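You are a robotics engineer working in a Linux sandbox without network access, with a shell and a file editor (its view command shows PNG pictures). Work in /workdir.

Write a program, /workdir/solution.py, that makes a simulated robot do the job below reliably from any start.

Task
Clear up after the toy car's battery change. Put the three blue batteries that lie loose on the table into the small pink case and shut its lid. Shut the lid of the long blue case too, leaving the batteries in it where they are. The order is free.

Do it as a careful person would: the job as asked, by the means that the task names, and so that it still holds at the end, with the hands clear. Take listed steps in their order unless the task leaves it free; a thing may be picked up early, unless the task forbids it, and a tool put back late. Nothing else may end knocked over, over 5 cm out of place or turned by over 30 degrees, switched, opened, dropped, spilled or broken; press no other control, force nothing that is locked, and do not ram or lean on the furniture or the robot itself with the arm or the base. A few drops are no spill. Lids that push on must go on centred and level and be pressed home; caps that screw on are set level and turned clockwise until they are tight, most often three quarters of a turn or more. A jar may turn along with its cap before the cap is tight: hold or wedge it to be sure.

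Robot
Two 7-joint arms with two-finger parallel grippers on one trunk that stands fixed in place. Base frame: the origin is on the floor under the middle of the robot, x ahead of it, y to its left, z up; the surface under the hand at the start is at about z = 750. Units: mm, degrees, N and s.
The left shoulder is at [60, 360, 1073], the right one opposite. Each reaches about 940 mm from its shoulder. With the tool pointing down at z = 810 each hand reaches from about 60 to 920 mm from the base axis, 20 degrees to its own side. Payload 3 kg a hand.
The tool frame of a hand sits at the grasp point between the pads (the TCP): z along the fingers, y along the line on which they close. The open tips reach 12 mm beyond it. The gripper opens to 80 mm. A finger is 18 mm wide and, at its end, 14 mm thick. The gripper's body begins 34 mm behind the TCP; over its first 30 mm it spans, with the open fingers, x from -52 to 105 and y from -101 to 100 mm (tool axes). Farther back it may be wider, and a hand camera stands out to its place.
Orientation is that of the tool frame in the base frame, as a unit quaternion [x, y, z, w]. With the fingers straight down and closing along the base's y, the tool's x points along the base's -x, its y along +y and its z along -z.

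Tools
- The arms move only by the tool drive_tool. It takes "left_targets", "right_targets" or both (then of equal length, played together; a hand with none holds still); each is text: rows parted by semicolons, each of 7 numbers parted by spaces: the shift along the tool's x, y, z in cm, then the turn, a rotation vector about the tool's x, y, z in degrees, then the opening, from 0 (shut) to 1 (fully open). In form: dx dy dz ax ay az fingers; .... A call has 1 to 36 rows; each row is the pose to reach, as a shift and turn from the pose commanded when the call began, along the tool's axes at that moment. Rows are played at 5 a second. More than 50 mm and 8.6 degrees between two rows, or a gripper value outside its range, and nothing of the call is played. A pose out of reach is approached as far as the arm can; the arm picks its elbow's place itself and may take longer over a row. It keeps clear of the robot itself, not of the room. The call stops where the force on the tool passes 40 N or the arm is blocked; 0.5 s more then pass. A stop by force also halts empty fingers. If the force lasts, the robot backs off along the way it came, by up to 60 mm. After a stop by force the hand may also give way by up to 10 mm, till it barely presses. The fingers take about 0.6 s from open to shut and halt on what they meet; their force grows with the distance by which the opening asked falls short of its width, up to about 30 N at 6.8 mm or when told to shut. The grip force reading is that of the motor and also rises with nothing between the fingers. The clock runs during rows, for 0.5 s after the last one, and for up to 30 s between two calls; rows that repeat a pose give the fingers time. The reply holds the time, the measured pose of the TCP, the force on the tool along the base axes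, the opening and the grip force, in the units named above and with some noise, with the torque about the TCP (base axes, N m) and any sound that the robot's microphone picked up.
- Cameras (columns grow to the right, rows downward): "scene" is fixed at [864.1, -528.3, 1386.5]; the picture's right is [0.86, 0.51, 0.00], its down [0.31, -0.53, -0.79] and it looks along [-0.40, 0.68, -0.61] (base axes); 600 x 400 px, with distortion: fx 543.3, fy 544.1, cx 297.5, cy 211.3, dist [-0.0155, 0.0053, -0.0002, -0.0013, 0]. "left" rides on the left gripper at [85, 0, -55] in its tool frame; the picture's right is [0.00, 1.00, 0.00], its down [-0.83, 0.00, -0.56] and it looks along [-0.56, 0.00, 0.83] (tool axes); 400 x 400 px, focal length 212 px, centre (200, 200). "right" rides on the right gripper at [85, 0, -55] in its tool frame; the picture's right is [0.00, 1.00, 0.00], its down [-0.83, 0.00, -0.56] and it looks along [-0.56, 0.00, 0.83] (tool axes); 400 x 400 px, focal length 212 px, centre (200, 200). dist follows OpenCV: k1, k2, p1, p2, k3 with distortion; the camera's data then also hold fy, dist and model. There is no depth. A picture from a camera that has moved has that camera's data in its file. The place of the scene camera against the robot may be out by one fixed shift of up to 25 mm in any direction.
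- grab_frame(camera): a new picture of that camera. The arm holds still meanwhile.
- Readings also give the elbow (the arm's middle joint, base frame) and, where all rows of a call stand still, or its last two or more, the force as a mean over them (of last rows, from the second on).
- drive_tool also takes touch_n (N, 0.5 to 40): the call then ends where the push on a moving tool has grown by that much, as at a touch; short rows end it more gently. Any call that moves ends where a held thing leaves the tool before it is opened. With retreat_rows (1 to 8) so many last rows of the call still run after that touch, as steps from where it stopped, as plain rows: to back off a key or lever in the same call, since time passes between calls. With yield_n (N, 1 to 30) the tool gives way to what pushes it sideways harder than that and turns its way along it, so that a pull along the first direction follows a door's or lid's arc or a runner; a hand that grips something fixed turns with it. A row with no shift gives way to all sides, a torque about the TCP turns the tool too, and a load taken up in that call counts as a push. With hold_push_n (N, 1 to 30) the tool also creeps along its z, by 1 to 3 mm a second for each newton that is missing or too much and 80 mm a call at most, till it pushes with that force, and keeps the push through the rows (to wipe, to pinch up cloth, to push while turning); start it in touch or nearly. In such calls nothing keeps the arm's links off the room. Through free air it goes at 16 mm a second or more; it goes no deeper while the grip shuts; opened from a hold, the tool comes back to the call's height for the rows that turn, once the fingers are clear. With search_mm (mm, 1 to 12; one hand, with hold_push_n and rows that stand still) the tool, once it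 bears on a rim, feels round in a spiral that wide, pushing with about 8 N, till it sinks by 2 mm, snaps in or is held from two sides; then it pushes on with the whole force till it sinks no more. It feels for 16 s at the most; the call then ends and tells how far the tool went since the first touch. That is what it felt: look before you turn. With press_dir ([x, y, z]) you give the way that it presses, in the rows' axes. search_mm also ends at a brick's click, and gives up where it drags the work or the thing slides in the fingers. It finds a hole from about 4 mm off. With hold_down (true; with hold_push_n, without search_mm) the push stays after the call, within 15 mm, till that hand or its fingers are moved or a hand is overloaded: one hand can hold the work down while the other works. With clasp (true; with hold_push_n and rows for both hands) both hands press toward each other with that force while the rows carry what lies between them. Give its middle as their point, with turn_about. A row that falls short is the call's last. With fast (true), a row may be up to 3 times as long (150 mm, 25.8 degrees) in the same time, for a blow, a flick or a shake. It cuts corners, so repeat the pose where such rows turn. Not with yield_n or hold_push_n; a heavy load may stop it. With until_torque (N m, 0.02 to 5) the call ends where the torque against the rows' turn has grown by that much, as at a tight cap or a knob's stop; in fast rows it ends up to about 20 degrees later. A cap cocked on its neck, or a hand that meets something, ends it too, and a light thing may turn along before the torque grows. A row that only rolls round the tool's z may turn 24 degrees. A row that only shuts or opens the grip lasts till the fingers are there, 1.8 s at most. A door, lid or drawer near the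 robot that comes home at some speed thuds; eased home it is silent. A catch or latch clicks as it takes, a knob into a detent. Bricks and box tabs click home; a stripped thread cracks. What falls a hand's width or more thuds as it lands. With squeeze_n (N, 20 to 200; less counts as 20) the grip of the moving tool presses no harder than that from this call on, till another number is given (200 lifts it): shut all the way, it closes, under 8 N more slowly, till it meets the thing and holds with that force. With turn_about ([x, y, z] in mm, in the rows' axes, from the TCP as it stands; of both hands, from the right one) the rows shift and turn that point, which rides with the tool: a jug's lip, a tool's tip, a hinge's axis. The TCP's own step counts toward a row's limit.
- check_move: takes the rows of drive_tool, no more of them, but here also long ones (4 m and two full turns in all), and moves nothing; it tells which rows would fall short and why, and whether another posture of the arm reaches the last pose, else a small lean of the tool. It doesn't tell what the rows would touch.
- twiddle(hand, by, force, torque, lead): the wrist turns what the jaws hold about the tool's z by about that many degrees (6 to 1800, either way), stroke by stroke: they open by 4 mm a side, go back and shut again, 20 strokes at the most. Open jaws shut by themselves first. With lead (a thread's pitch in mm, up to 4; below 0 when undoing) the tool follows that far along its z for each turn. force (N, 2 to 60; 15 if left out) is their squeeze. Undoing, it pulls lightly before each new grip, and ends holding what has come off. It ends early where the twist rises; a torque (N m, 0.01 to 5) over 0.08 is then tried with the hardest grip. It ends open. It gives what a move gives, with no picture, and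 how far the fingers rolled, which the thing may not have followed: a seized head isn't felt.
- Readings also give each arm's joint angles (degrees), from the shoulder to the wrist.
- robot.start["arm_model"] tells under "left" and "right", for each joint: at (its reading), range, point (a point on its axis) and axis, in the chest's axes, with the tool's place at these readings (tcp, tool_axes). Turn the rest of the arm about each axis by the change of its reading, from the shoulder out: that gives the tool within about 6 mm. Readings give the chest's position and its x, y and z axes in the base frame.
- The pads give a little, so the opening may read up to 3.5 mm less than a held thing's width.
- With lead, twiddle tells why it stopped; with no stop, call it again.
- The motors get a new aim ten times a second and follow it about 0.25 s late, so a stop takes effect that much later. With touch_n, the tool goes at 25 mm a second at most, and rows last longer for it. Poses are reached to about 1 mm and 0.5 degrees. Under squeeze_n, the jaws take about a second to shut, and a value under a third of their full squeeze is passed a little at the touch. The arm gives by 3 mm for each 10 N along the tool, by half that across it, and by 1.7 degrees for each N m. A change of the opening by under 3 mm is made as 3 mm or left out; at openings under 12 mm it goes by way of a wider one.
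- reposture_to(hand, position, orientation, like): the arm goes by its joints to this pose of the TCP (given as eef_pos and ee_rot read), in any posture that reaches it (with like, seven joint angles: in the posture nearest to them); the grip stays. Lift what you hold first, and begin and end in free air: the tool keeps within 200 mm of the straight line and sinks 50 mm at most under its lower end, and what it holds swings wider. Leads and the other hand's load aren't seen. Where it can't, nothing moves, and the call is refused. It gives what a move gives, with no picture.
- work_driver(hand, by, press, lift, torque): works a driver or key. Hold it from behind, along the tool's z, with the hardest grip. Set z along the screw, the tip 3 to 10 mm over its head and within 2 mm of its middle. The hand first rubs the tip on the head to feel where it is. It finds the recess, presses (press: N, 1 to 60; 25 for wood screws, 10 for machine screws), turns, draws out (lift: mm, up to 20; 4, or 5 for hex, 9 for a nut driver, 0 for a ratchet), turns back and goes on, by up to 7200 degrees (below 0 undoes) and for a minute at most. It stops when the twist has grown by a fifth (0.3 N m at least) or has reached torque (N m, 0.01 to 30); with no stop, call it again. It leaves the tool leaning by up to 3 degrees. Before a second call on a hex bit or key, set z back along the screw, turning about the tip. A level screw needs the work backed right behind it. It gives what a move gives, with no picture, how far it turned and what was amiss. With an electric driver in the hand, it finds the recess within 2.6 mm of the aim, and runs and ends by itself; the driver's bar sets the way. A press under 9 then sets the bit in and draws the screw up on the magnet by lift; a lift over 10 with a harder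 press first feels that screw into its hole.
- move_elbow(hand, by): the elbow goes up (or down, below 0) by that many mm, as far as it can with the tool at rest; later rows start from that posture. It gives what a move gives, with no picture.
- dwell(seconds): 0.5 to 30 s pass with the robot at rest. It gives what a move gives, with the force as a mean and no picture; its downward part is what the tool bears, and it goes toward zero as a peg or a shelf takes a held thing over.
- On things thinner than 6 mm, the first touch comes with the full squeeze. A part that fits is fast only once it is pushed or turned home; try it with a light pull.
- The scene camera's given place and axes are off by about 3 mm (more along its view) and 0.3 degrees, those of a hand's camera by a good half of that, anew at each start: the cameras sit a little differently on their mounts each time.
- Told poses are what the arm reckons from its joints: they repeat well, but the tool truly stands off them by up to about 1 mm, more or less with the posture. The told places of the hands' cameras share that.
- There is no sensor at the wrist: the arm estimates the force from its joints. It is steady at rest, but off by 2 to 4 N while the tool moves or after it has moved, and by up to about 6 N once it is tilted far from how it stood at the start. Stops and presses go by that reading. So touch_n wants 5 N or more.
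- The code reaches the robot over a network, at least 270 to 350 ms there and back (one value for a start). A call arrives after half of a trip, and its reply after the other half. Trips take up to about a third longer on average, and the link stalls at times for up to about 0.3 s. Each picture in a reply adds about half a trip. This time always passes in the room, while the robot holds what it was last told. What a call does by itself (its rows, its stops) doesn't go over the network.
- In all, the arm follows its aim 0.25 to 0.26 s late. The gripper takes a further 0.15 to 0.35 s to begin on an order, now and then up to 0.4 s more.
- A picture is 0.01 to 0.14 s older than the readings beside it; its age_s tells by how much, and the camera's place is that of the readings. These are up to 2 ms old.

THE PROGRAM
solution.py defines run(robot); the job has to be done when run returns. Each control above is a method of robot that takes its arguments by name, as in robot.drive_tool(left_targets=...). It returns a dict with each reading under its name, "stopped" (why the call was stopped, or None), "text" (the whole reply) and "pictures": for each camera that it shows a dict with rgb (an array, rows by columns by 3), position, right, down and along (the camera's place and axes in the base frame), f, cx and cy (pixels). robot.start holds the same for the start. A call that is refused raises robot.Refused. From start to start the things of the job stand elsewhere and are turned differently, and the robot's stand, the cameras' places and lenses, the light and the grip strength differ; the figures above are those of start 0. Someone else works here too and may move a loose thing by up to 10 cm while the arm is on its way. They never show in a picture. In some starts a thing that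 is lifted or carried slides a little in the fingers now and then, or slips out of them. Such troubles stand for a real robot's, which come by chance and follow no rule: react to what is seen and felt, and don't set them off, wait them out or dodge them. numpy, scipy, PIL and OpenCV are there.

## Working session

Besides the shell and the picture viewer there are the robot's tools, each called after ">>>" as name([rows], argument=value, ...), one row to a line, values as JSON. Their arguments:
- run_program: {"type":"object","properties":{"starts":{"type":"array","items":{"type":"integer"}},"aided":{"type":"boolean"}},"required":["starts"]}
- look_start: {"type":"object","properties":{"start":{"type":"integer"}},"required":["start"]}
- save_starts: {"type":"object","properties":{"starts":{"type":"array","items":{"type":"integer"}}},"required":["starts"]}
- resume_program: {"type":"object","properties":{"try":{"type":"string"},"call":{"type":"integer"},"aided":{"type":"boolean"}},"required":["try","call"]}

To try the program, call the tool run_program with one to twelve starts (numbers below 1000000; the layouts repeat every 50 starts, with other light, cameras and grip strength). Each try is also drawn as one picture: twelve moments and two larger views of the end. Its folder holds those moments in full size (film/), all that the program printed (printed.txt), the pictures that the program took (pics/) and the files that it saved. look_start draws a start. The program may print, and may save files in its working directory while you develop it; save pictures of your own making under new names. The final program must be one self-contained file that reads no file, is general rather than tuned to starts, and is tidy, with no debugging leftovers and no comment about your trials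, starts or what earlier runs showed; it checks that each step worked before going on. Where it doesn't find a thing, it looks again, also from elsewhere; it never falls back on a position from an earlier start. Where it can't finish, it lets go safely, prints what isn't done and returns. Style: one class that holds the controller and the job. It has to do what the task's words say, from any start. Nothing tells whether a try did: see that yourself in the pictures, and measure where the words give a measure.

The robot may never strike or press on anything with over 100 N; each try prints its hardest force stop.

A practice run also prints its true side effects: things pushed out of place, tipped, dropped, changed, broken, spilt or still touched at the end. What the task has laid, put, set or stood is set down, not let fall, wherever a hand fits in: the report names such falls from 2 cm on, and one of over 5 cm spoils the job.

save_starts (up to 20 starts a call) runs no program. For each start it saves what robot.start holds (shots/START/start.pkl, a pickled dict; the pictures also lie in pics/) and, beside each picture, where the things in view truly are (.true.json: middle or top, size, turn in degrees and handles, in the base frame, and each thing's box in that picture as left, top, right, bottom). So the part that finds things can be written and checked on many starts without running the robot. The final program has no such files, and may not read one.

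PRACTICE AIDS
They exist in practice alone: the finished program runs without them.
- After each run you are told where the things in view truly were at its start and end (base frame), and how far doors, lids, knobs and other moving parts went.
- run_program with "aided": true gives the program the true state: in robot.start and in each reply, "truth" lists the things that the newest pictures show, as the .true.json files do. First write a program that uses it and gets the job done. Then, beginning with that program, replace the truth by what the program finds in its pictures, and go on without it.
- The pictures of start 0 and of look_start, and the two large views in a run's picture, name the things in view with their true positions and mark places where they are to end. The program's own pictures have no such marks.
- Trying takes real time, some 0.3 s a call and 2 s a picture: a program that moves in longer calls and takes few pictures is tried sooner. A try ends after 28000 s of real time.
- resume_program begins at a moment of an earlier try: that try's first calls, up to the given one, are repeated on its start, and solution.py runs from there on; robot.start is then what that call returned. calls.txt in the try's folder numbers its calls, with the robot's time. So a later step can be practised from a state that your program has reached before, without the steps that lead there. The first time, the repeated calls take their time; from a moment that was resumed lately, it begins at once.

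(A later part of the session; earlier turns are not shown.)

```bash
cd /workdir; cat src/00_head.py src/10_job.py
```

```text
"""Put the three loose batteries into the pink case and shut the lids of both cases.

Things are found by fitting their outlines to the pictures of the hand cameras. Each tool
pose is the cheapest of many candidates that is in reach and keeps the hand clear.

Lengths are in mm and angles in degrees, in the base frame unless said otherwise.
A battery's pose is (x, y, heading of its white end); a case's pose is
(x, y, heading from its middle to its hinge, angle of its lid).
"""
import itertools
from collections import Counter
from contextlib import suppress
from functools import partial
from types import SimpleNamespace

import cv2
import numpy as np
from scipy import ndimage, optimize
from scipy.spatial.transform import Rotation

# The things of the job.
TABLE = 750.0
BATTERY_COUNT = 3
BATTERY_RADIUS, BATTERY_HALF = 7.0, 25.0
WHITE_FROM = 9.0             # where the white end begins, from the battery's middle
CASES = {"pink": SimpleNamespace(length=112.0, width=88.0, height=22.0),
         "blue": SimpleNamespace(length=200.0, width=74.0, height=20.0)}
WALL, CORNER, BEVEL = 4.0, 8.0, 2.0
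LID_DEPTH, TAB_HALF, TAB_REACH = 9.0, 12.0, 5.0   # the tab is the latch in the middle of the lid's front
LID_STOP = 95.0
CLUTTER_TOP = TABLE + 65.0   # what else lies on the table is taken to be this high

# The robot. Boxes are pairs of corners in the tool frame, a finger's from the face of its pad.
HANDS = {"left": 1.0, "right": -1.0}
FINGER_BOXES = np.array([[[-9, 0, -8], [9, 14, 12]], [[-10, 4, -18], [10, 18, -8]],
                         [[-10, 8, -34], [10, 27, -18]]], float)
BODY_BOXES = np.array([[[-24, -102, -56], [24, 102, -34]], [[-28, -102, -78], [28, 102, -56]],
                       [[-32, -102, -112], [32, 102, -78]], [[-52, -16, -80], [-28, 16, -45]],
                       [[78, -14, -82], [107, 14, -49]], [[30, -8, -98], [80, 8, -68]],
                       [[-44, -44, -160], [44, 90, -107]]], float)
TIP = FINGER_BOXES[0, 1]
FINGER_SHAPE = np.array([[(0.4, 9.9), (15.3, 9.9), (15.3, -4.6), (0.4, -4.6)],      # (y, z) as it is seen
                         [(6.6, -4.6), (15.3, -4.6), (32.3, -24.0), (15.0, -24.0)]])
FULL_OPENING = 80.0
CAMERA_PLACE, CAMERA_AXIS = np.array([85.0, 0.0, -55.0]), np.array([-0.56, 0.0, 0.83])
WRIST_BACK, WRIST_ASIDE, WRIST_RADIUS = 207.0, 88.0, 65.0
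EASY_STRETCH, FULL_STRETCH = 660.0, 714.0    # from the shoulder to the wrist
EASY_POSTURE = np.array([0.0, 15.0, 0.0, 110.0, 0.0, 60.0, 0.0])
JOINT_MARGIN = 8.0
LEVER = 300.0                # the length that counts as much as a radian

# Moving. Poses are (x, y, z, yaw, pitch) of the left hand, mirrored for the right.
PARKED = (380, 450, 1120, 0, 0)
SURVEYS = (((560, 260, 1120, 0, 15), (720, 260, 1100, 0, 25), (500, 40, 1120, 0, 15)),
           ((400, 330, 1060, 0, 30), (620, 380, 1060, 0, 10), (700, 120, 1040, 0, 5), (420, 80, 1060, 0, 30)))
TRAVEL_FLOOR = TABLE + 172.0  # between places, the whole hand travels above this
MAX_SAG = 20.0                # how far it may dip under that on the way
EASY_PITCH = -10.0            # leans the hand away from an open lid in front of it
TOUCH = 6.0
MAX_DROP = 16.0               # how far a battery may sink when it is let go
EASY_RANGE = 690.0            # a case this near to a shoulder, measured level, is easy to work at
MAX_SLIDE, MAX_TWIST = 240.0, 18.0   # how far the pink case may be pulled and turned to bring it there
IN_PLACE = 30.0               # how near to its old place it has to end
MAX_STEPS, MAX_SETBACKS = 40, 5
RELAY_COST = 3.0              # of setting a battery down in between, to take it better
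HARD_COST, MAX_COST = 7.0, 20.0

# Seeing.
MAP_STEP = 2.0
MAP_X, MAP_Y = np.arange(200.0, 1100.0, MAP_STEP), np.arange(-640.0, 640.0, MAP_STEP)
MAP = np.stack(np.meshgrid(MAP_X, MAP_Y, indexing="ij"), axis=-1)
GOOD_MATCH = 0.42             # of an outline to a picture, where 1 is perfect
FINE = 2                      # outlines are fitted on pictures enlarged this many times

UP = np.array([0.0, 0.0, 1.0])


def norm(vectors):
    return np.sqrt(np.einsum("...i,...i", vectors, vectors))


def heading(angle):
    """Level unit vector(s) pointing that many degrees from the base's x."""
    angle = np.radians(angle)
    return np.stack([np.cos(angle), np.sin(angle), np.zeros_like(angle)], axis=-1)


def bearing(vector):
    return np.degrees(np.arctan2(vector[..., 1], vector[..., 0]))


def wrap(angle, period=360.0):
    return (angle + period / 2) % period - period / 2


def ramp(value, low, high):
    """0 up to low, 1 from high on, linear between."""
    return np.clip((value - low) / (high - low), 0.0, 1.0)


def lifted(points, height):
    """The x and y of the points, at that height."""
    return np.concatenate([points[..., :2], np.broadcast_to(height, points.shape[:-1])[..., None]], axis=-1)


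def combinations(*choices):
    """Every combination of the choices, as one array for each of them."""
    return [column.ravel() for column in np.meshgrid(*choices, indexing="ij")]


def about_up(angle):
    return Rotation.from_euler("z", angle, degrees=True).as_matrix()


def tool_turn(yaw, pitch, roll=0.0):
    """Rotation(s) of a tool that points down with its -x towards yaw, then pitches and rolls."""
    angles = np.stack(np.broadcast_arrays(yaw, np.add(roll, 0.0) * -1, np.add(pitch, 180.0)), axis=-1)
    return Rotation.from_euler("ZXY", angles, degrees=True).as_matrix()


def box_points(box, spacing=np.inf):
    """Points on the faces of a box, at most that far apart; by default only its corners."""
    lines = [np.linspace(low, high, 2 + int((high - low) / spacing)) for low, high in box.T]
    points = np.column_stack(combinations(*lines))
    return points[(points[:, None] == box).any(axis=(1, 2))]


class BatteryTidier:
    """The job and the controller that does it. A step that fails raises RuntimeError."""

    def __init__(self, robot):
        self.robot = robot
        self.readings = robot.start
        self.arms = {hand: self.read_arm(robot.start, hand) for hand in HANDS}
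        self.openings = dict.fromkeys(HANDS, FULL_OPENING)
        self.hands_out = set(HANDS)
        self.hand_points = self.sample_hand()
        self.wood = {}                            # the table's colour in each camera
        self.mounts = {}                          # how far each camera sits off its told place
        self.cases = dict.fromkeys(CASES)         # poses; None while unknown
        self.latched, self.clicked = set(), False
        self.home = None                          # where the pink case stood, if it was fetched
        self.loose, self.packed = [], []          # poses of the batteries
        self.laid = 0                             # how often one was let go in the pink case
        self.grip = None                          # how a battery sits in a hand
        self.clutter = np.full(MAP.shape[:2], np.inf)
        self.surveys = 0
        self.misses = []                          # plans that did not work out

    # ------------------------------------------------------------------ the job

    def do_job(self):
        """Work off the open steps, retrying those that fail; then let go, withdraw and report."""
        setbacks = Counter()
        for _ in range(MAX_STEPS):
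            step = next((step for step in self.open_steps() if setbacks[step[0]] < MAX_SETBACKS), None)
            if step is None:
                break
            if not self.attempt(*step):
                setbacks[step[0]] += 1
        for _ in range(MAX_SETBACKS):
            if self.grip:
                self.attempt("put the battery back on the table", partial(self.put_down, self.plan_staging))
        for hand in sorted(self.hands_out):
            self.attempt(f"withdraw the {hand} hand", partial(self.park, hand))
        undone = [f"the {name} case is not shut" for name in CASES if name not in self.latched]
        if len(self.packed) < BATTERY_COUNT:
            undone.append(f"only {len(self.packed)} of {BATTERY_COUNT} batteries were seen in the pink case")
        if self.out_of_place():
            undone.append("the pink case is not back in its place")
        print("Not done: " + "; ".join(undone) if undone else "Done: batteries packed, both lids shut.")

    def open_steps(self):
        """The steps that are due and possible now, the most urgent first."""
        lacking = len(self.packed) < BATTERY_COUNT
        known = [name for name, pose in self.cases.items() if pose is not None]
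        if len(known) < len(CASES) or (lacking and not self.loose and not self.grip):
            yield "find the things", self.survey
        if self.grip:
            if "pink" in known:
                yield f"put down battery {len(self.packed) + 1}", partial(self.put_down, self.plan_delivery)
            return
        # The blue lid comes first: shut, it is out of the way and guards its batteries.
        if "blue" in known and "blue" not in self.latched:
            yield "shut the blue case", partial(self.shut, "blue")
        if "pink" not in known:
            return
        if "pink" in self.latched:
            if self.out_of_place():
                yield "put the pink case back", self.return_case
            return
        if self.hard_to_reach():
            yield "bring the pink case nearer", self.fetch_case
        if lacking and self.loose:
            yield f"pick up battery {len(self.packed) + 1}", self.pick_up
        # If all were laid in the case and none turns up elsewhere, one that does not show is taken to be in it.
        if not lacking or (self.laid >= BATTERY_COUNT and not self.loose):
            yield "shut the pink case", partial(self.shut, "pink")

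    def hard_to_reach(self):
        """Whether the pink case is too far for what is left to do or, before work has begun, awkwardly far."""
        if self.range_of(self.cases["pink"]) < EASY_RANGE + IN_PLACE:
            return False
        cost = self.least_cost([self.plan_shutting("pink")])
        if len(self.packed) < BATTERY_COUNT:
            cost = max(cost, self.least_cost(self.packing_prospects()))
        return cost >= (HARD_COST if self.home is None and not self.packed else MAX_COST)

    def out_of_place(self):
        pose = self.cases["pink"]
        return self.home is not None and (pose is None or norm(pose[:2] - self.home[:2]) > IN_PLACE)

    def attempt(self, name, step):
        try:
            step()
        except (RuntimeError, self.robot.Refused) as trouble:
            print(f"Could not {name}: {trouble}")
            return False
        return True

    def survey(self):
        """Look over the whole table with both hands, from other places than last time."""
        views = []
        for hand, side in HANDS.items():
            poses = SURVEYS[self.surveys % len(SURVEYS)]
            for x, y, z, yaw, pitch in poses:
                self.travel(hand, np.array([x, side * y, z], float), tool_turn(side * yaw, pitch))
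                views.append(self.look(hand))
            if hand not in self.mounts:
                self.calibrate(hand, views[-len(poses):])
        self.surveys += 1
        for name in CASES:
            self.cases[name] = self.find_case(name, views, 0.0 if name in self.latched else 90.0)
        self.clutter = self.find_clutter(views)
        self.loose = []
        self.note_batteries(views)
        missing = [f"the {name} case" for name, pose in self.cases.items() if pose is None]
        if not missing and len(self.loose) + bool(self.grip) + len(self.packed) != BATTERY_COUNT:
            self.seek_case("pink")
        if len(self.packed) < BATTERY_COUNT and not self.loose and not self.grip:
            missing.append("a loose battery")
        if missing:
            raise RuntimeError("no sight of " + " or ".join(missing))

    def pick_up(self):
        """Grasp and lift the handiest loose battery."""
        prospects = self.packing_prospects()
        if not prospects:
            raise RuntimeError("neither hand could lay it in the case")
        plan = self.close_in(partial(self.plan_pick, prospects), self.sight_battery)
        hand, battery = plan.hand, plan.anchor
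        if self.lower(hand, plan.path[0], plan.turn) > 2.5:
            self.miss(plan, "the fingers met something above the table")
        point, turn = self.pose(hand)
        self.set_fingers(hand, 0.0)
        if abs(self.width(hand) - plan.width) > 4.0:
            self.set_fingers(hand, plan.opening)
            self.miss(plan, "the fingers did not close on the battery")
        # The pads centre the battery and turn it square to themselves.
        axis = heading(battery[2]) @ turn * ([0, 1, 0] if plan.width > BATTERY_HALF else [1, 0, 1])
        middle = (lifted(battery, self.floor_at(battery) + BATTERY_RADIUS) - point) @ turn * [1, 0, 1]
        self.grip = SimpleNamespace(hand=hand, width=plan.width, middle=middle, axis=axis / norm(axis),
                                    prospect=self.least_cost(prospects))
        self.loose = [other for other in self.loose if other is not battery]
        self.rise(hand)

    def put_down(self, make_plan):
        """Set the held battery down as planned, and look whether it lies there."""
        plan = self.close_in(make_plan, self.sight_place)
        hand, count = plan.hand, len(self.packed)
        short = self.lower(hand, plan.path[0] - 2 * UP, plan.turn) - 2
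        if short > max(MAX_DROP - plan.drop, 4.0) + min(3.0 * len(self.misses), 9.0):
            self.miss(plan, "the battery or a finger came to rest too high")
        eased = self.pose(hand)[0] + 2.5 * UP
        self.drive(hand, [eased, eased + plan.path[1] - plan.path[0]], step=4.0)
        self.grip = None
        self.set_fingers(hand, self.width(hand) + 6.0)
        self.rise(hand)
        view = self.look(hand)
        if not plan.case:
            self.note_batteries([view], plan.anchor)
            return
        self.packed, self.laid = [], self.laid + 1
        if self.sight_case("pink", view) is not None:
            self.note_batteries([view], plan.anchor)
        if len(self.packed) != count + 1:
            self.seek_case("pink")
        if len(self.packed) <= count:
            raise RuntimeError("it is not to be seen in the case")

    def fetch_case(self):
        """Grip the pink case and pull it within easy reach, noting where it stood."""
        plan = self.reach_for("pink", self.plan_fetching)
        self.home = plan.anchor if self.home is None else self.home
        self.set_fingers(plan.hand, 0.0)
        self.slide_case(plan)

    def return_case(self):
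        """Push the shut pink case back to where it stood."""
        self.slide_case(self.reach_for("pink", lambda: self.plan_pushing(self.cases["pink"], self.home)))

    def slide_case(self, plan):
        """Move the pink case along a plan's path, let go of it, and look whether it has come along."""
        self.drive(plan.hand, plan.path[1:], about_up(plan.change[2]) @ plan.turn, step=10.0, touch_n=2 * TOUCH)
        self.cases["pink"] = plan.anchor + plan.change
        self.set_fingers(plan.hand, plan.opening)
        self.seek_case("pink")
        if norm(self.cases["pink"][:2] - plan.anchor[:2]) < IN_PLACE / 3:
            self.miss(plan, "it has not moved")

    def shut(self, name):
        """Sweep the lid over with shut fingers, then press it straight down till it latches."""
        count = len(self.packed)
        plan = self.reach_for(name, partial(self.plan_shutting, name))
        if name == "pink" and len(self.packed) < count:
            raise RuntimeError("a battery is no longer to be seen in it")
        hand, self.clicked = plan.hand, False
        self.drive(hand, plan.path[1:-1], touch_n=2 * TOUCH)
        swept = norm(self.pose(hand)[0] - plan.path[-2]) < 5.0
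        for force in (15.0, 28.0):
            if swept and not self.clicked:
                self.drive(hand, [plan.path[-1] - UP * force / 2.5], step=2.0, touch_n=force)
                self.drive(hand, [plan.path[-2]])
        self.rise(hand)
        self.cases[name] = np.append(self.cases[name][:3], 0.0 if swept else 60.0)
        self.seek_case(name)
        if not self.clicked or self.cases[name][3] > 15.0:
            self.miss(plan, "the lid has not latched")
        self.latched.add(name)

    def reach_for(self, name, make_plan):
        """Bring a hand to the start of its path at a case; returns the plan."""
        plan = self.close_in(make_plan, lambda plan: self.sight_case(name, self.look(plan.hand)))
        if self.lower(plan.hand, plan.path[0], plan.turn) > 3.0:
            self.miss(plan, "the fingers met something on their way down")
        return plan

    def close_in(self, make_plan, sight):
        """Bring a hand close above its work, looking twice on the way; returns the plan."""
        for _ in range(5):
            plan = make_plan()
            if plan is None:
                raise RuntimeError("neither hand has the reach and the room for it")
            self.travel(plan.hand, plan.hover, plan.turn, plan.joints)
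            if not self.follow(plan, sight(plan)):
                continue
            halfway = lifted(plan.path[0], min(plan.path[0][2] + 65.0, plan.hover[2]))
            self.openings[plan.hand] = 0.0 if self.grip else plan.opening
            if self.lower(plan.hand, halfway, plan.turn) > 3.0:
                self.miss(plan, "the hand met something on its way down")
            if self.follow(plan, sight(plan)):
                return plan
        raise RuntimeError("things are not where they were last seen")

    @staticmethod
    def follow(plan, pose):
        """Shift a plan to where its thing is now seen; False if it has to be made anew."""
        if pose is None:
            return False
        twist = wrap(pose[2] - plan.anchor[2])
        if norm(pose[:2] - plan.anchor[:2]) > 7.0 or abs(twist) > 7.0:
            return False
        turn = about_up(twist)
        plan.path = lifted(pose, 0.0) + (plan.path - lifted(plan.anchor, 0.0)) @ turn.T
        plan.turn, plan.anchor = turn @ plan.turn, pose
        return True

    def miss(self, plan, reason):
        """Back away from a plan that failed and keep later plans from repeating it."""
        self.misses.append(plan)
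        self.rise(plan.hand)
        raise RuntimeError(reason)

    # ------------------------------------------------------------------ keeping track of things

    def sight_battery(self, plan):
        """The pose of the battery that the hand is after; None if it or a case has moved."""
        view = self.look(plan.hand)
        self.note_batteries([view], plan.anchor)
        battery = min(self.loose, key=lambda pose: norm(pose[:2] - plan.anchor[:2]), default=None)
        if battery is None or norm(battery[:2] - plan.anchor[:2]) > BATTERY_HALF:
            self.note_batteries([self.look_at(plan.anchor, TABLE + 260)], plan.anchor)
            return None
        for name, pose in self.cases.items():
            if pose is not None and norm(pose[:2] - battery[:2]) < 300 and self.case_is_gone(name, view):
                self.seek_case(name)
                return None
        return battery

    def sight_place(self, plan):
        """The pose of the place for the held battery; None if things have changed since the plan."""
        view = self.look(plan.hand)
        count = len(self.loose) + len(self.packed)
        pose = self.sight_case(plan.case, view) if plan.case else plan.anchor
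        if pose is None:
            return None
        self.note_batteries([view], plan.path[0], radius=70.0)
        slid = norm(self.grip.middle - plan.middle) > 3.0
        return None if slid or len(self.loose) + len(self.packed) > count else pose

    def sight_case(self, name, view):
        """The pose of a case in the view; None if it took a look from elsewhere to find it."""
        pose = self.refit_case(name, [view], self.cases[name])
        if pose is None:
            self.seek_case(name)
        else:
            self.cases[name] = pose
        return pose

    def seek_case(self, name):
        """Look at a case from above, following it if it has moved, and count what is packed."""
        pose, height = self.cases[name], TABLE + 200
        for _ in range(4):
            views = [self.look_at(pose, height, facing=pose[2])]
            found = self.refit_case(name, views, pose)
            if found is not None:
                self.cases[name] = found
                if name == "pink" and found[3] > 60:
                    self.packed = []
                    self.note_batteries(views, found)
                return
            found = self.find_case(name, views, pose[3], near=pose)
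            pose, height = (pose, height + 60) if found is None else (found, TABLE + 200)
        self.cases[name] = None
        raise RuntimeError(f"the {name} case is lost from sight")

    def note_batteries(self, views, near=None, radius=160.0):
        """Bring the lists of batteries up to date; one that was loose at near must show again.

        The pink case is not counted from views of other places, which see it through its wall.
        """
        if near is not None:
            self.loose = [pose for pose in self.loose if norm(pose[:2] - near[:2]) > 10]
        found = self.find_batteries(views, near, radius)

        def others(poses):
            return [pose for pose in poses if not found or self.battery_gap(pose, np.array(found)).min() > -4]

        self.loose = others(self.loose) + [pose for pose in found if not self.within("pink", pose)]
        if near is None or self.within("pink", near):
            packed = [pose for pose in found if self.within("pink", pose)] + others(self.packed)
            self.packed = packed[:BATTERY_COUNT - bool(self.grip)]

    def within(self, name, points):
        """Whether points lie over the base of a case."""
        pose, case = self.cases[name], CASES[name]
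        if pose is None:
            return np.zeros(points.shape[:-1], bool)
        (foot, axes), _ = self.case_frames(name, pose)
        return (abs((lifted(points, TABLE) - foot) @ axes[:2].T) < [case.length / 2, case.width / 2]).all(axis=-1)

    def floor_at(self, pose):
        return TABLE + WALL * self.within("pink", pose)
```

```bash
cd /workdir; cat src/12_plan.py
```

```text
    # ------------------------------------------------------------------ planning

    def packing_prospects(self):
        """How each hand that can would pack a well-held battery."""
        grips = [SimpleNamespace(hand=hand, width=2 * BATTERY_RADIUS, middle=np.array([0, 0, 8.0]),
                                 axis=tool_turn(0.0, EASY_PITCH)[0]) for hand in HANDS]
        return [plan for plan in map(self.plan_packing, grips) if plan]

    @staticmethod
    def cheapest(plans):
        return min(filter(None, plans), key=lambda plan: plan.cost, default=None)

    @staticmethod
    def least_cost(plans):
        return min((plan.cost for plan in plans if plan), default=MAX_COST)

    def plan_pick(self, prospects):
        """The best grasp on any loose battery, given the prospects of packing it."""
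        return self.cheapest(self.plan_grasp(battery, prospects) for battery in self.loose)

    def plan_grasp(self, battery, prospects):
        """Grasp across the battery, also askew, or by its ends; best so that it can go straight to the case."""
        flip, skew, pitch, roll, shift, room = combinations(
            (0, 180), (0, 12, -12, 25, -25, 38, -38, 90), np.arange(-30, 51, 10), (0, 5, -5), (0, 8, -8), (9, 5))
        by_ends = skew == 90
        cos, sin, _ = heading(np.where(by_ends, 0, skew)).T
        width = 2 * np.where(by_ends, BATTERY_HALF, BATTERY_RADIUS)
        opening = (width + 2 * TIP[0] * abs(sin)) / cos + 2 * room
        turn = tool_turn(battery[2] + flip + skew, pitch, roll)
        grasp = lifted(battery, 0.0) + np.outer(shift, heading(battery[2])) - turn[:, :, 2] * (TIP[2] - 5)
        point = lifted(grasp, self.floor_at(battery) + 1.8 + self.tip_reach(turn, opening, -UP))
        cost = (np.where(by_ends, 1.5 + abs(shift) * MAX_COST, (skew / 25) ** 2) + abs(roll) / 8
                + abs(shift) / 12 + (9 - room) / 6 + abs(pitch - EASY_PITCH) / 40)
        hands = dict.fromkeys(HANDS, RELAY_COST)
        for plan in prospects:
            onward = plan.cost - self.least_cost(prospects) + abs(pitch - plan.pitch) / 20
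            hands[plan.hand] = np.where(by_ends | (pitch > 10), RELAY_COST, np.minimum(onward, RELAY_COST))
        return self.choose(hands, [self.obstacles(without=battery)], dict(anchor=battery),
                           path=point[:, None], turn=turn, opening=opening, cost=cost, width=width)

    def plan_delivery(self):
        """Pack the held battery, or set it down first where a better grip on it would pay."""
        plan = self.plan_packing(self.grip)
        return plan if plan and plan.cost < self.grip.prospect + RELAY_COST + 1 else self.plan_staging()

    def plan_packing(self, grip):
        """Lay the battery in the pink case, square to its hinge.

        The case is filled from its far end: a battery that is not the last shoves the others
        up, to leave the fingers room for the next. Where they have none, they stop at the rim.
        """
        if grip.width > BATTERY_HALF:
            return None
        pose = self.cases["pink"]
        (foot, axes), _ = self.case_frames("pink", pose)
        filled = [lifted(other, TABLE) - foot for other in self.packed] or [foot - self.arms[grip.hand].points[0]]
        onward = axes[0] * np.copysign(1.0, np.sum(filled, axis=0) @ axes[0])
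        on_floor = combinations(np.arange(-25.0, 26.0, 2.5), (-8.0, -4.0, 0.0, 6.0), WALL)
        at_rim = combinations(np.arange(-40.0, 41.0, 5.0), (-6.0, 0.0), CASES["pink"].height + 1.5)
        along, back, level = np.hstack([on_floor, at_rim])
        spots = foot + np.column_stack([along, back, level]) @ [onward, axes[1], UP]
        shoves, cost = np.zeros_like(spots), 3.0 * (level > WALL)
        if not self.packed:
            cost += np.where(along < 7, np.inf, abs(25 - along) / 12)
        elif len(self.packed) < BATTERY_COUNT - 1:
            aslant = 2 * (BATTERY_HALF - BATTERY_RADIUS) * abs(heading(self.packed[0][2]) @ onward)
            shoves = np.outer(np.maximum(8.0 - max(aslant - 9.0, 0.0) - along, 0.0) * (level == WALL), onward)
        scenes = [self.obstacles(hollow=True, touch=touch) for touch in (2.5, None)]
        return self.plan_laying(grip, spots, shoves, cost, pose[2] + np.arange(-16, 17, 8), scenes,
                                dict(anchor=pose, case="pink"))

    def plan_staging(self):
        """Lay the battery on a free patch of the table where either hand can take it well."""
        spots = np.column_stack(combinations(np.arange(420.0, 700.0, 40), np.arange(-160.0, 241.0, 40), TABLE))
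        obstacles = self.obstacles()
        cost = norm(spots - [520, 0, TABLE]) / 200 + 4 * (1 - ramp(self.room(spots, obstacles), 40, 130))
        best = np.argsort(cost)[:10]
        plan = self.plan_laying(self.grip, spots[best], np.zeros((10, 3)), cost[best], np.arange(-180, 180, 30),
                                [obstacles], dict(case=None))
        if plan:
            plan.anchor = lifted(plan.spot, 0.0)
        return plan

    def plan_laying(self, grip, spots, shoves, spot_costs, yaws, scenes, facts):
        """Lower a held battery over one of the spots till it, or else a finger, meets the floor."""
        index, yaw, pitch, roll = combinations(
            np.arange(len(spots)), yaws, np.arange(-30, 51, 5), np.arange(-24, 25, 6))
        turn = tool_turn(yaw, pitch, roll)
        middle, axis = turn @ grip.middle, turn @ grip.axis
        hang = BATTERY_RADIUS * norm(axis[:, :2]) + BATTERY_HALF * abs(axis[:, 2]) - middle[:, 2]
        depth = np.maximum(hang, self.tip_reach(turn, grip.width, -UP))
        drop = depth + middle[:, 2] - BATTERY_RADIUS + spots[index, 2] - spots[:, 2].min()
        point = spots[index] - lifted(middle, -depth)
        cost = spot_costs[index] + drop / 6 + abs(roll) / 12 + abs(yaw - np.median(yaws)) / np.ptp(yaws)
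        cost += 6 * ramp(drop, MAX_DROP - 6, MAX_DROP)
        laid = np.column_stack([spots[index, :2], bearing(axis)])
        for other in self.packed:
            cost += 14 * ramp(-self.battery_gap(other, laid), -4.0, 4.0)
        return self.choose({grip.hand: 0.0}, scenes, dict(facts, middle=grip.middle), grip,
                           path=np.stack([point, point + shoves[index]], axis=1), turn=turn,
                           opening=np.full(len(turn), grip.width), cost=cost, drop=drop, pitch=pitch,
                           spot=spots[index])

    def places_to_fetch(self, pose):
        """The best few poses for the pink case: nearer, free, and one straight push away from this one."""
        places = []
        for side, twist, length in itertools.product(range(0, 360, 90), np.linspace(-1, 1, 5) * MAX_TWIST,
                                                     np.arange(40, MAX_SLIDE + 1, 25)):
            goal = pose + [*heading(pose[2] + side + twist)[:2] * length, twist, 0.0]
            if self.range_of(goal) < self.range_of(pose) - IN_PLACE and (room := self.room_to_slide(pose, goal)):
                cost = (5 * ramp(self.range_of(goal), EASY_RANGE, EASY_RANGE + 180) + 1 - ramp(room, 5, 50)
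                        + (twist / MAX_TWIST) ** 2 + length / 300
                        + self.least_cost([self.plan_pushing(goal * [1, 1, 1, 0], pose)]) / 4)
                places.append(SimpleNamespace(pose=goal, cost=cost))
        return sorted(places, key=lambda place: place.cost)[:6]

    def plan_fetching(self):
        """Take the pink case by its lid, beside the tab, or by an end wall, and slide it nearer."""
        pose, case = self.cases["pink"], CASES["pink"]
        by_wall, end, flip, pitch, roll = combinations(
            (False, True), (1, -1), (0, 180), np.arange(-30, 46, 15), (0, 8, -8))
        turn, opening = tool_turn(pose[2] + flip + 90 * ~by_wall, pitch, roll), np.where(by_wall, 26.0, 50.0)

        def holds(pose):
            (foot, axes), (hinge, lid_axes) = self.case_frames("pink", pose)
            on_lid = hinge + np.outer(end * 32, axes[0]) + [0, case.width - 4, LID_DEPTH / 2] @ lid_axes
            on_wall = foot + np.outer(end * (case.length - WALL) / 2, axes[0]) - axes[1] * case.width / 6
            low = TABLE + WALL + 3 + self.tip_reach(turn, opening, -UP)
            return np.where(by_wall[:, None], lifted(on_wall, low), on_lid)

        scenes = [self.obstacles(hollow=True, touch=MAX_COST), self.obstacles({"pink": None})]
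        return self.cheapest(
            self.choose(dict.fromkeys(HANDS, place.cost), scenes, dict(anchor=pose, change=place.pose - pose),
                        path=np.stack([holds(pose), holds(place.pose) + UP], axis=1), turn=turn, opening=opening,
                        cost=by_wall + abs(pitch) / 40 + abs(roll) / 6)
            for place in self.places_to_fetch(pose))

    def plan_pushing(self, pose, goal):
        """Push the pink case from a pose towards a goal, with both fingertips square on one of its sides."""
        case, lack = CASES["pink"], lifted(goal, 0.0) - lifted(pose, 0.0)
        quarter = np.round((bearing(lack) - pose[2]) / 90)
        inward = heading(pose[2] + 90 * quarter)
        way = inward * min(lack @ inward, MAX_SLIDE)
        change = np.array([*way[:2], 0.0, 0.0])
        if not self.room_to_slide(pose, pose + change):
            return None
        flip, lean, roll = combinations((0, 180), np.arange(0, 46, 15), (0, 6, -6))
        turn, opening = tool_turn(bearing(inward) + flip, np.where(flip, lean, -lean), roll), np.full(len(flip), 44.0)
        back = (case.length if quarter % 2 else case.width) / 2 + self.tip_reach(turn, opening, inward)
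        touch = lifted(lifted(pose, 0.0) - np.outer(back, inward), TABLE + 6 + self.tip_reach(turn, opening, -UP))
        path = np.stack([touch - 8 * inward, touch + way, touch + way - 8 * inward], axis=1)
        scenes = [self.obstacles({"pink": pose})] + 2 * [self.obstacles({"pink": None})]
        return self.choose(dict.fromkeys(HANDS, 0.0), scenes, dict(anchor=pose, change=change), path=path,
                           turn=turn, opening=opening, cost=lean / 40 + abs(roll) / 4)

    def plan_shutting(self, name):
        """A path of the fingertips from behind the lid, round the hinge, and down onto its front."""
        pose, case = self.cases[name], CASES[name]
        skew, pitch, along, lever = combinations(
            np.arange(-180, 180, 20), np.arange(-30, 41, 10), (0, 0.18, -0.18, 0.36, -0.36), (0.77, 0.88))
        turn = tool_turn(pose[2] + skew, pitch)
        angles = np.append(np.linspace(max(pose[3], 12.0), 12.0, 8), 0.0)
        path, scenes = [], []
        for angle in angles:
            _, (hinge, axes) = self.case_frames(name, [*pose[:3], angle])
            standoff = LID_DEPTH + self.tip_reach(turn, 0.0, -axes[2])
            radius = lever * case.width - TIP[2] * turn[:, :, 2] @ axes[1]
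            place = np.column_stack([along * case.length, radius, standoff])
            if not path:
                path.append(hinge + (place + [0, 0, 18]) @ axes)
                scenes.append(self.obstacles())
            path.append(hinge + place @ axes)
            scenes.append(self.obstacles({name: [*pose[:3], angle]}, lid_touch=name))
        path[-2] = lifted(path[-1], path[-2][:, 2])
        cost = abs(pitch) / 25 + abs(along) * 4 + abs(wrap(skew, 180)) / 120 + 6 * (lever - lever.min())
        return self.choose(dict.fromkeys(HANDS, 0.0), scenes, dict(anchor=pose), path=np.stack(path, axis=1),
                           turn=turn, opening=np.zeros(len(turn)), cost=cost)

    def plan_look(self, target, height, facing=None):
        """A tool pose at that height whose camera is aimed at a place on the table."""
        yaw, pitch = combinations(np.arange(-180, 180, 20), (-10, 5, 20, 34))
        turn = tool_turn(yaw + (facing or 0.0), pitch)
        camera, sight = turn @ CAMERA_PLACE, turn @ CAMERA_AXIS
        reach = (TABLE - height - camera[:, 2]) / sight[:, 2]
        point = lifted(target, TABLE) - sight * reach[:, None] - camera
        cost = abs(pitch - 20) / 20 + (abs(yaw) / 60 if facing is not None else 0.0)
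        return self.choose(dict.fromkeys(HANDS, 0.0), [[]], {}, path=point[:, None], turn=turn,
                           opening=np.zeros(len(turn)), cost=cost)

    def choose(self, hands, scenes, facts, grip=None, **options):
        """The cheapest option that a hand can reach and that is clear, as a plan; or None.

        Each option has a path of the TCP, a turn, an opening and a cost; hands maps the hands
        to their extra costs, and scenes lists the obstacles for each point of the path.
        """
        path, turn = options["path"], options["turn"]
        repeat = sum(2 * np.exp(-(norm(path[:, 0] - miss.path[0]) / 8) ** 2
                                - (norm(norm(turn - miss.turn)) / 0.4) ** 2) for miss in self.misses)
        best, limit = None, MAX_COST
        for hand, extra in hands.items():
            wrist = self.wrist_places(hand, path, turn)
            stretch = norm(wrist - self.arms[hand].points[0]).max(axis=1)
            costs = (options["cost"] + extra + repeat + 0.4 * (hand not in self.hands_out)
                     + np.where(stretch > FULL_STRETCH, np.inf, 3 * ramp(stretch, EASY_STRETCH, FULL_STRETCH) ** 2))
            for batch in np.array_split(np.argsort(costs), 1 + path[..., 0].size // 150):
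                batch = batch[costs[batch] < limit]
                if not len(batch):
                    break
                points = self.tool_points(options["opening"][batch], grip) @ turn[batch].transpose(0, 2, 1)
                clear_height = TRAVEL_FLOOR - points[..., 2].min(axis=1)
                hover = lifted(path[batch, 0], np.maximum(path[batch, 0, 2], clear_height))
                costs[batch] += np.max([self.crowding(points + path[batch, k, None], wrist[batch, k], scene)
                                        for k, scene in enumerate(scenes)], axis=0)
                batch, hover = batch[costs[batch] < limit], hover[costs[batch] < limit]
                if not len(batch):
                    continue
                joints, awkward = self.postures(hand, [hover, path[batch, 0], path[batch, -1]], turn[batch])
                costs[batch] += awkward
                k = costs[batch].argmin()
                if costs[batch[k]] < limit:
                    best = SimpleNamespace(hand=hand, hover=hover[k], joints=joints[k], **facts,
                                           **{key: values[batch[k]] for key, values in options.items()})
                    best.cost = limit = costs[batch[k]]
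        return best

    # ------------------------------------------------------------------ clearance

    @staticmethod
    def sample_hand():
        """Points on the shut hand, and for each the finger that it is on: +1, -1 or 0 for none."""
        def shell(boxes, spacing):
            points = np.vstack([box_points(box, spacing) for box in boxes])
            buried = (points[:, None] > boxes[:, 0] - UP) & (points[:, None] < boxes[:, 1])
            return points[~buried.all(axis=-1).any(axis=-1)]

        finger, body = shell(FINGER_BOXES, 6.5), shell(BODY_BOXES, 17.0)
        return (np.vstack([finger, finger * [1, -1, 1], body]),
                np.repeat([1.0, -1.0, 0.0], [len(finger), len(finger), len(body)]))

    def tool_points(self, openings, grip=None):
        """For each opening the points of the hand in the tool frame, then those of what it holds."""
        points, finger = self.hand_points
        points = points + np.multiply.outer(np.outer(openings / 2, finger), [0.0, 1.0, 0.0])
        if grip is None:
            return points
        load = self.battery_rings(grip.middle, grip.axis, np.linspace(-1, 1, 5) * BATTERY_HALF).reshape(-1, 3)
        return np.concatenate([points, np.tile(load, (len(points), 1, 1))], axis=1)

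    @staticmethod
    def tip_reach(turn, opening, direction):
        """How far the fingertips stand out beyond the TCP in a direction."""
        x, y, z = (direction @ turn).T
        return TIP[0] * abs(x) + (TIP[1] + opening / 2) * abs(y) + TIP[2] * z

    def obstacles(self, poses=(), without=None, hollow=False, touch=None, lid_touch=None):
        """Boxes round the cases, their lids and the batteries; poses overrides those of the cases.

        A box's touch is the cost of fingers on it, None if they must keep off. They are free to
        touch the lid that lid_touch names. With hollow the pink case is four walls, and with touch
        also the batteries in it.
        """
        def box(origin, axes, low, high, touch=None):
            return SimpleNamespace(middle=origin + np.add(low, high) / 2 @ axes, axes=axes,
                                   half=np.subtract(high, low) / 2, touch=touch)

        boxes = []
        for name, pose in {**self.cases, **dict(poses)}.items():
            if pose is None:
                continue
            case, (base, lid) = CASES[name], self.case_frames(name, pose)
            x, y, z = case.length / 2, case.width / 2, case.height
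            on_lid, front = 0.0 if name == lid_touch else None, case.width + TAB_REACH
            boxes += [box(*lid, [-x, 0, 0], [x, front, LID_DEPTH], on_lid),
                      box(*lid, [-TAB_HALF, 0, -TAB_REACH], [TAB_HALF, front, 0], on_lid)]
            if hollow and name == "pink":
                boxes += [box(*base, [-x, at, -z], [x, at + WALL, z]) for at in (-y, y - WALL)]
                boxes += [box(*base, [at, -y, -z], [at + WALL, y, z]) for at in (-x, x - WALL)]
            else:
                boxes.append(box(*base, [-x, -y, -z], [x, y, z]))
        half = np.array([BATTERY_HALF, BATTERY_RADIUS, BATTERY_RADIUS])
        for batteries, cost in ((self.loose, None), (self.packed if touch else [], touch)):
            boxes += [box(lifted(pose, self.floor_at(pose) + BATTERY_RADIUS),
                          np.array([heading(pose[2]), heading(pose[2] + 90), UP]), -half, half, cost)
                      for pose in batteries if pose is not without]
        return boxes

    @staticmethod
    def gap(points, box):
        """Distance of points from a box, negative inside it."""
        beyond = abs((points - box.middle) @ box.axes.T) - box.half
        return norm(np.maximum(beyond, 0.0)) + np.minimum(np.maximum.reduce(np.moveaxis(beyond, -1, 0).copy()), 0.0)

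    def clutter_gap(self, points):
        """Distance of points from the things on the table that are no part of the job."""
        cells = np.clip((points[..., :2] - MAP[0, 0]) // MAP_STEP, 0, np.array(MAP.shape[:2]) - 1).astype(int)
        return np.maximum(self.clutter[cells[..., 0], cells[..., 1]], points[..., 2] - CLUTTER_TOP)

    def room(self, points, obstacles):
        """Distance of points from the nearest obstacle or clutter."""
        return np.min([self.clutter_gap(points), *(self.gap(points, box) for box in obstacles)], axis=0)

    def room_to_slide(self, start, goal):
        """The room round the pink case at the goal; 0 if it would hit something on its way there."""
        x, y, z = CASES["pink"].length / 2, CASES["pink"].width / 2 + LID_DEPTH, CASES["pink"].height
        body = box_points(np.array([[-x, -y, WALL], [x, y, z]]), 12.0)
        frames = [self.case_frames("pink", pose)[0] for pose in np.linspace(start, goal, 13)]
        points = np.array([foot + body @ axes for foot, axes in frames])
        room = self.room(points, self.obstacles({"pink": None})).min(axis=1)
        return max(room[-1], 1.0) if room.min() > min(room[0] - 1.0, 3.0) else 0.0

    def crowding(self, points, wrists, obstacles):
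        """Cost of each posed hand for being near to things, infinite where it would hit one."""
        points = np.concatenate([points, wrists[:, None]], axis=1)
        finger, padding = np.zeros(points.shape[1], bool), np.zeros(points.shape[1])
        sides = self.hand_points[1]
        finger[:len(sides)], padding[:len(sides)], padding[-1] = sides != 0, 3.0 * (sides == 0), WRIST_RADIUS
        cost = 3 * ramp(-(self.clutter_gap(points) - padding).min(axis=1), -10.0, 30.0)
        gaps = [(points[..., 2] - padding)[:, padding > 0].min(axis=1) - TABLE]
        low, high = points.min(axis=0), points.max(axis=0)
        for box in obstacles:
            near = self.gap((low + high) / 2, box) - norm(high - low) / 2 - padding < 20.0
            near &= low[:, 2] - padding < box.middle[2] + box.half @ abs(box.axes[:, 2]) + 20.0
            gap = self.gap(points[:, near], box) - padding[near]
            if box.touch is not None:
                cost += box.touch * ramp(-gap[:, finger[near]].min(axis=1, initial=np.inf), -3.0, 7.0)
                gap = gap[:, ~finger[near]]
            gaps.append(gap.min(axis=1, initial=np.inf))
        return cost + np.where(np.min(gaps, axis=0) < 1.0, np.inf, 2.5 * np.exp(-np.abs(gaps) / 4).sum(axis=0))
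```

```bash
cd /workdir; cat src/14_move.py; cat dev/tail.py dev/build.py
```

```text
    # ------------------------------------------------------------------ kinematics

    @staticmethod
    def read_arm(start, hand):
        """An arm's joint axes, limits and tool pose at the start, in the base frame."""
        model = {key: np.array(value, float) for key, value in start["arm_model"][hand].items()}
        chest, axes = np.array(start["chest position"]), np.array(start["chest axes"])
        return SimpleNamespace(
            at=model["at"], low=model["range"][:, 0] + JOINT_MARGIN, high=model["range"][:, 1] - JOINT_MARGIN,
            points=chest + model["point"] @ axes, axes=model["axis"] @ axes / norm(model["axis"])[:, None],
            tcp=chest + model["tcp"] @ axes, turn=Rotation.from_matrix((model["tool_axes"] @ axes).T).as_matrix())

    def range_of(self, places):
        """The level distance of places from the nearer shoulder."""
        return np.min([norm(places[..., :2] - arm.points[0, :2]) for arm in self.arms.values()], axis=0)

    def wrist_places(self, hand, path, turn):
        """Where the wrist is along each path, if it is swung towards the shoulder."""
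        axis = turn[:, None, :, 2]
        on_axis = path - WRIST_BACK * axis
        aside = self.arms[hand].points[0] - on_axis
        aside -= axis * (aside * axis).sum(axis=-1, keepdims=True)
        return on_axis + WRIST_ASIDE * aside / norm(aside)[..., None]

    @staticmethod
    def forward(arm, joints):
        """TCP, tool turn and Jacobian (per radian, lengths in levers) for rows of joints."""
        turn, shift = np.tile(np.eye(3), (len(joints), 1, 1)), np.zeros((len(joints), 3))
        points, axes = [], []
        for point, axis, change in zip(arm.points, arm.axes, (joints - arm.at).T):
            points.append(turn @ point + shift)
            axes.append(turn @ axis)
            turn = turn @ Rotation.from_rotvec(np.outer(change, axis), degrees=True).as_matrix()
            shift = points[-1] - turn @ point
        tcp = turn @ arm.tcp + shift
        jacobian = np.concatenate([np.cross(axes, tcp - np.array(points)) / LEVER, axes], axis=-1)
        return tcp, turn @ arm.turn, jacobian.transpose(1, 2, 0)

    @staticmethod
    def joint_step(jacobian, error):
        """The damped least-squares change of the joints."""
        across = jacobian.transpose(0, 2, 1)
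        return (across @ np.linalg.solve(jacobian @ across + 1e-3 * np.eye(6), error[..., None]))[..., 0]

    def postures(self, hand, stations, turn):
        """Joints at the first station, and the cost of reaching all in order: infinite if impossible."""
        arm = self.arms[hand]
        joints = np.tile(EASY_POSTURE, (len(turn), 1))
        joints[:, 0] = bearing(stations[0] - arm.points[0]) * np.sign(arm.axes[0, 2])
        rest = self.forward(arm, joints)[1].transpose(0, 2, 1) @ turn
        twist = np.degrees(np.arctan2(rest[:, 1, 0] - rest[:, 0, 1], rest[:, 0, 0] + rest[:, 1, 1]))
        middle = (arm.low[6] + arm.high[6]) / 2
        joints[:, 6] = middle + wrap(twist * np.sign(arm.axes[6] @ arm.turn[:, 2]) - middle)
        solved, costs = [], []
        for points in stations:
            for _ in range(40):
                joints = np.clip(joints, arm.low, arm.high)
                tcp, now, jacobian = self.forward(arm, joints)
                askew = Rotation.from_matrix(turn @ now.transpose(0, 2, 1)).as_rotvec()
                error = np.hstack([(points - tcp) / LEVER, askew])
                if norm(error).max() < 1e-3:
                    break
                step = self.joint_step(jacobian, error)
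                blocked = np.where(step > 0, joints >= arm.high, joints <= arm.low)
                step = self.joint_step(jacobian * ~blocked[:, None], error)
                joints = joints + np.degrees(step / np.maximum(1.0, abs(step).max(axis=1, keepdims=True) / 0.3))
            room = np.minimum(joints - arm.low, arm.high - joints).min(axis=1)
            solved.append(joints)
            strain = 1 - ramp(room, 0, 15) + abs(joints[:, [2, 4]]).sum(axis=1) / 150
            costs.append(np.where(norm(error) > 3e-3, np.inf, strain))
        return solved[0], np.max(costs, axis=0)

    # ------------------------------------------------------------------ moving

    def pose(self, hand):
        turn = Rotation.from_quat(self.readings[f"{hand}_ee_rot"]).as_matrix()
        return np.array(self.readings[f"{hand}_eef_pos"]), turn

    def width(self, hand):
        return self.readings[f"{hand}_grip_width"]

    def take_reply(self, reply):
        """Keep the readings of a move, listening for a latch and feeling for a lost battery."""
        self.readings = reply
        self.clicked |= "click" in str(reply.get("heard"))
        if self.grip and self.width(self.grip.hand) < BATTERY_RADIUS:
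            self.grip, self.loose = None, []
            raise RuntimeError("the battery slipped out of the fingers")

    def drive(self, hand, points, turn=None, step=30.0, **options):
        """Move the TCP straight from point to point, taking on the turn on the way to the first."""
        start, axes = self.pose(hand)
        twist = np.zeros(3) if turn is None else Rotation.from_matrix(axes.T @ turn).as_rotvec(degrees=True)
        rows, last = [], np.zeros(6)
        for point in points:
            goal = np.concatenate([(point - start) @ axes / 10, twist])
            count = 1 + int(max(norm((goal - last)[:3]) * 10 / step, norm((goal - last)[3:]) / 6.0))
            rows += list(np.linspace(last, goal, count + 1)[1:])
            last = goal
        fingers = self.openings[hand] / FULL_OPENING
        text = "; ".join(" ".join(f"{value:.3f}" for value in (*row, fingers)) for row in rows)
        self.take_reply(self.robot.drive_tool(**{f"{hand}_targets": text}, **options))

    def set_fingers(self, hand, opening):
        self.openings[hand] = min(opening, FULL_OPENING)
        self.drive(hand, [self.pose(hand)[0]] * 2)

    def lower(self, hand, point, turn):
        """Come down on a point, slowly at the end, until a touch; returns the distance left."""
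        height = 0.7 * max(self.pose(hand)[0][2] - point[2], 0.0)
        levels = [height, *np.linspace(min(height, 17.5), 0.0, 8)]
        self.drive(hand, [point + UP * level for level in levels], turn, step=12.0, touch_n=TOUCH)
        return norm(self.pose(hand)[0] - point)

    def lack_of_height(self, hand, point, turn):
        """How far the hand and its load are under the height for travel, at one pose or several."""
        grip = self.grip if self.grip and self.grip.hand == hand else None
        heights = turn[..., 2, :] @ self.tool_points(np.array([self.width(hand)]), grip)[0].T
        return TRAVEL_FLOOR - point[..., 2] - heights.min(axis=-1)

    def rise(self, hand):
        """Lift the hand straight up to where it can travel."""
        point, turn = self.pose(hand)
        lack = self.lack_of_height(hand, point, turn)
        if lack > 8.0:
            self.drive(hand, [point + UP * min(level, lack) for level in (5.0, 15.0, 30.0, lack)], step=20.0)

    def travel(self, hand, point, turn, joints=None):
        """Bring a hand to a pose high over the table, with the other one out of the way."""
        for other in self.hands_out - {hand}:
            self.park(other)
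        self.hands_out.add(hand)
        self.swing(hand, point, turn, joints)

    def park(self, hand):
        x, y, z, yaw, pitch = PARKED
        self.swing(hand, np.array([x, HANDS[hand] * y, z], float), tool_turn(HANDS[hand] * yaw, pitch))
        self.hands_out.discard(hand)

    def swing(self, hand, point, turn, joints=None):
        """Rise, then go to a pose by the joints; over a raised point where that way would sag."""
        self.rise(hand)
        if joints is None:
            joints = self.postures(hand, [point[None]], turn[None])[0][0]
        way = np.linspace(self.readings[f"{hand}_joint angles"], joints, 21)
        points, turns, _ = self.forward(self.arms[hand], way)
        lacks = self.lack_of_height(hand, points, turns)
        k = lacks.argmax()
        if lacks[k] > MAX_SAG:
            with suppress(self.robot.Refused):
                self.reposture(hand, points[k] + UP * (lacks[k] + MAX_SAG), turns[k], way[k])
        self.reposture(hand, point, turn, joints)

    def reposture(self, hand, point, turn, joints):
        self.take_reply(self.robot.reposture_to(
            hand=hand, position=point.tolist(), orientation=Rotation.from_matrix(turn).as_quat().tolist(),
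            like=joints.tolist()))
        if norm(self.pose(hand)[0] - point) > 10.0:
            raise RuntimeError(f"the {hand} hand did not get to its place")



import pickle, time, traceback
np.set_printoptions(precision=1, suppress=True, linewidth=250)
def ypr(T):
    y,r,p=Rotation.from_matrix(T).as_euler('ZXY',degrees=True); return np.array([y,wrap(p-180),-r]).round()
class Spy:
    def __init__(s, robot, owner):
        s.r=robot; s.o=owner; s.Refused=robot.Refused; s.start=robot.start; s.n=0
    def __getattr__(s, name):
        def call(**kw):
            s.n+=1
            r=getattr(s.r,name)(**kw); o=s.o
            if name=='grab_frame':
                r['state']={k:v for k,v in o.readings.items() if k not in('pictures','truth')}
                r['cam']=kw['camera']; r['n']=s.n; r['grip']=pickle.loads(pickle.dumps(o.grip)); r['cases']=dict(o.cases); o.pics.append(r)
                o.truth=r.get('truth') or []
                o.say('#%d pic%d'%(s.n,len(o.pics)-1),kw['camera'])
            else:
                h=kw.get('hand') or ('left' if 'left_targets' in kw else 'right')
                ex={k:v for k,v in r.items() if not k.startswith(('left_','right_','chest','truth','pictures','text','stopped','time_s')) and 'allow a turn' not in k}
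                o.say('#%d'%s.n,name[:5],h[0],r['time_s'],r[h+'_eef_pos'],ypr(Rotation.from_quat(r[h+'_ee_rot']).as_matrix()),'F',r[h+'_force'],'w',r[h+'_grip_width'],'J',np.round(r[h+'_joint angles']).astype(int),(r['stopped'] or '')[:90],ex or '')
            return r
        return call
class Dev(BatteryTidier):
    def __init__(s, robot):
        s.f=open('log.txt','w'); s.pics=[]; s.truth=[]
        if 'arm_model' not in robot.start:
            robot.start=dict(robot.start,arm_model=ARM_MODEL)
        super().__init__(Spy(robot,s))
    def say(s,*a): print(*a,file=s.f,flush=True)
    def attempt(s,name,step):
        s.say('==',name)
        def wrapped():
            try: step()
            except Exception as e: s.say('!!',name,repr(e)); raise
        return super().attempt(name,wrapped)
    def travel(s,hand,point,turn,joints=None):
        s.say('  travel',hand,point,ypr(turn),joints); super().travel(hand,point,turn,joints)
    def close_in(s,make,sight):
        def mk():
            t=time.process_time(); p=make(); p and s.say('  PLAN',p.hand,p.path[0],p.path[-1],ypr(p.turn),'cost %.1f open %.0f'%(p.cost,p.opening),'drop %.1f'%getattr(p,'drop',0),getattr(p,'case',''),'cpu %.1f'%(time.process_time()-t)); return p
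        return super().close_in(mk,sight)
    def calibrate(s,h,v):
        super().calibrate(h,v); s.say('   mount',h,s.mounts[h])
    def tcase(s,name):
        t=[t for t in s.truth if t['name']==name+' case' and 'centre' in t]; l=[t for t in s.truth if t['name']==name+' case lid']
        return np.array([*t[0]['centre'][:2],wrap(t[0]['yaw']+90),l[0]['now'] if l else -1]) if t else None
    def fit_note(s,tag,name,views,p):
        s.say('   ',tag,name,p,'true',s.tcase(name),'match %.2f'%s.case_match(name,views,p) if p is not None else '')
    def refit_case(s,name,views,last):
        p=super().refit_case(name,views,last); s.fit_note('refit',name,views,p)
        if p is None: s.fit_note('  raw',name,views,s.fit_case(name,views,last))
        return p
    def find_case(s,name,views,lid,near=None):
        p=super().find_case(name,views,lid,near); s.fit_note('find',name,views,p); return p
    def note_batteries(s,views,near=None,**k):
        s.q=[]; super().note_batteries(views,near,**k)
        s.say('    loose',*s.loose,'packed',*s.packed,*s.q,'true',*[np.array([*t['centre'],t.get('yaw',0),t.get('tilt',0)]).astype(int) for t in s.truth if t['name']=='toy car battery'])
    def track_grip(s,view,point,turn):
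        m=s.grip.middle; super().track_grip(view,point,turn)
        t=[t for t in s.truth if t['name']=='toy car battery' and norm(np.array(t['centre'])-point)<40]
        s.say('    grip',m,'->',s.grip.middle,'tilt %.0f'%np.degrees(np.arcsin((turn@s.grip.axis)[2])),*([] if not t else ['true',(t[0]['centre']-point)@turn,t[0].get('tilt')]))
def run(robot):
    d=Dev(robot)
    try: d.do_job()
    except Exception: d.say(traceback.format_exc()); print(traceback.format_exc()[-600:])
    pickle.dump(d.pics,open('pics.pkl','wb'))
import sys,glob
src=''.join(open(f).read() for f in sorted(glob.glob('/workdir/src/*.py')))
if __name__=='__main__':
    if len(sys.argv)>1: src+=open('/workdir/dev/'+sys.argv[1]).read()
    open('/workdir/solution.py','w').write(src); print(len(src.splitlines()),'lines')
```

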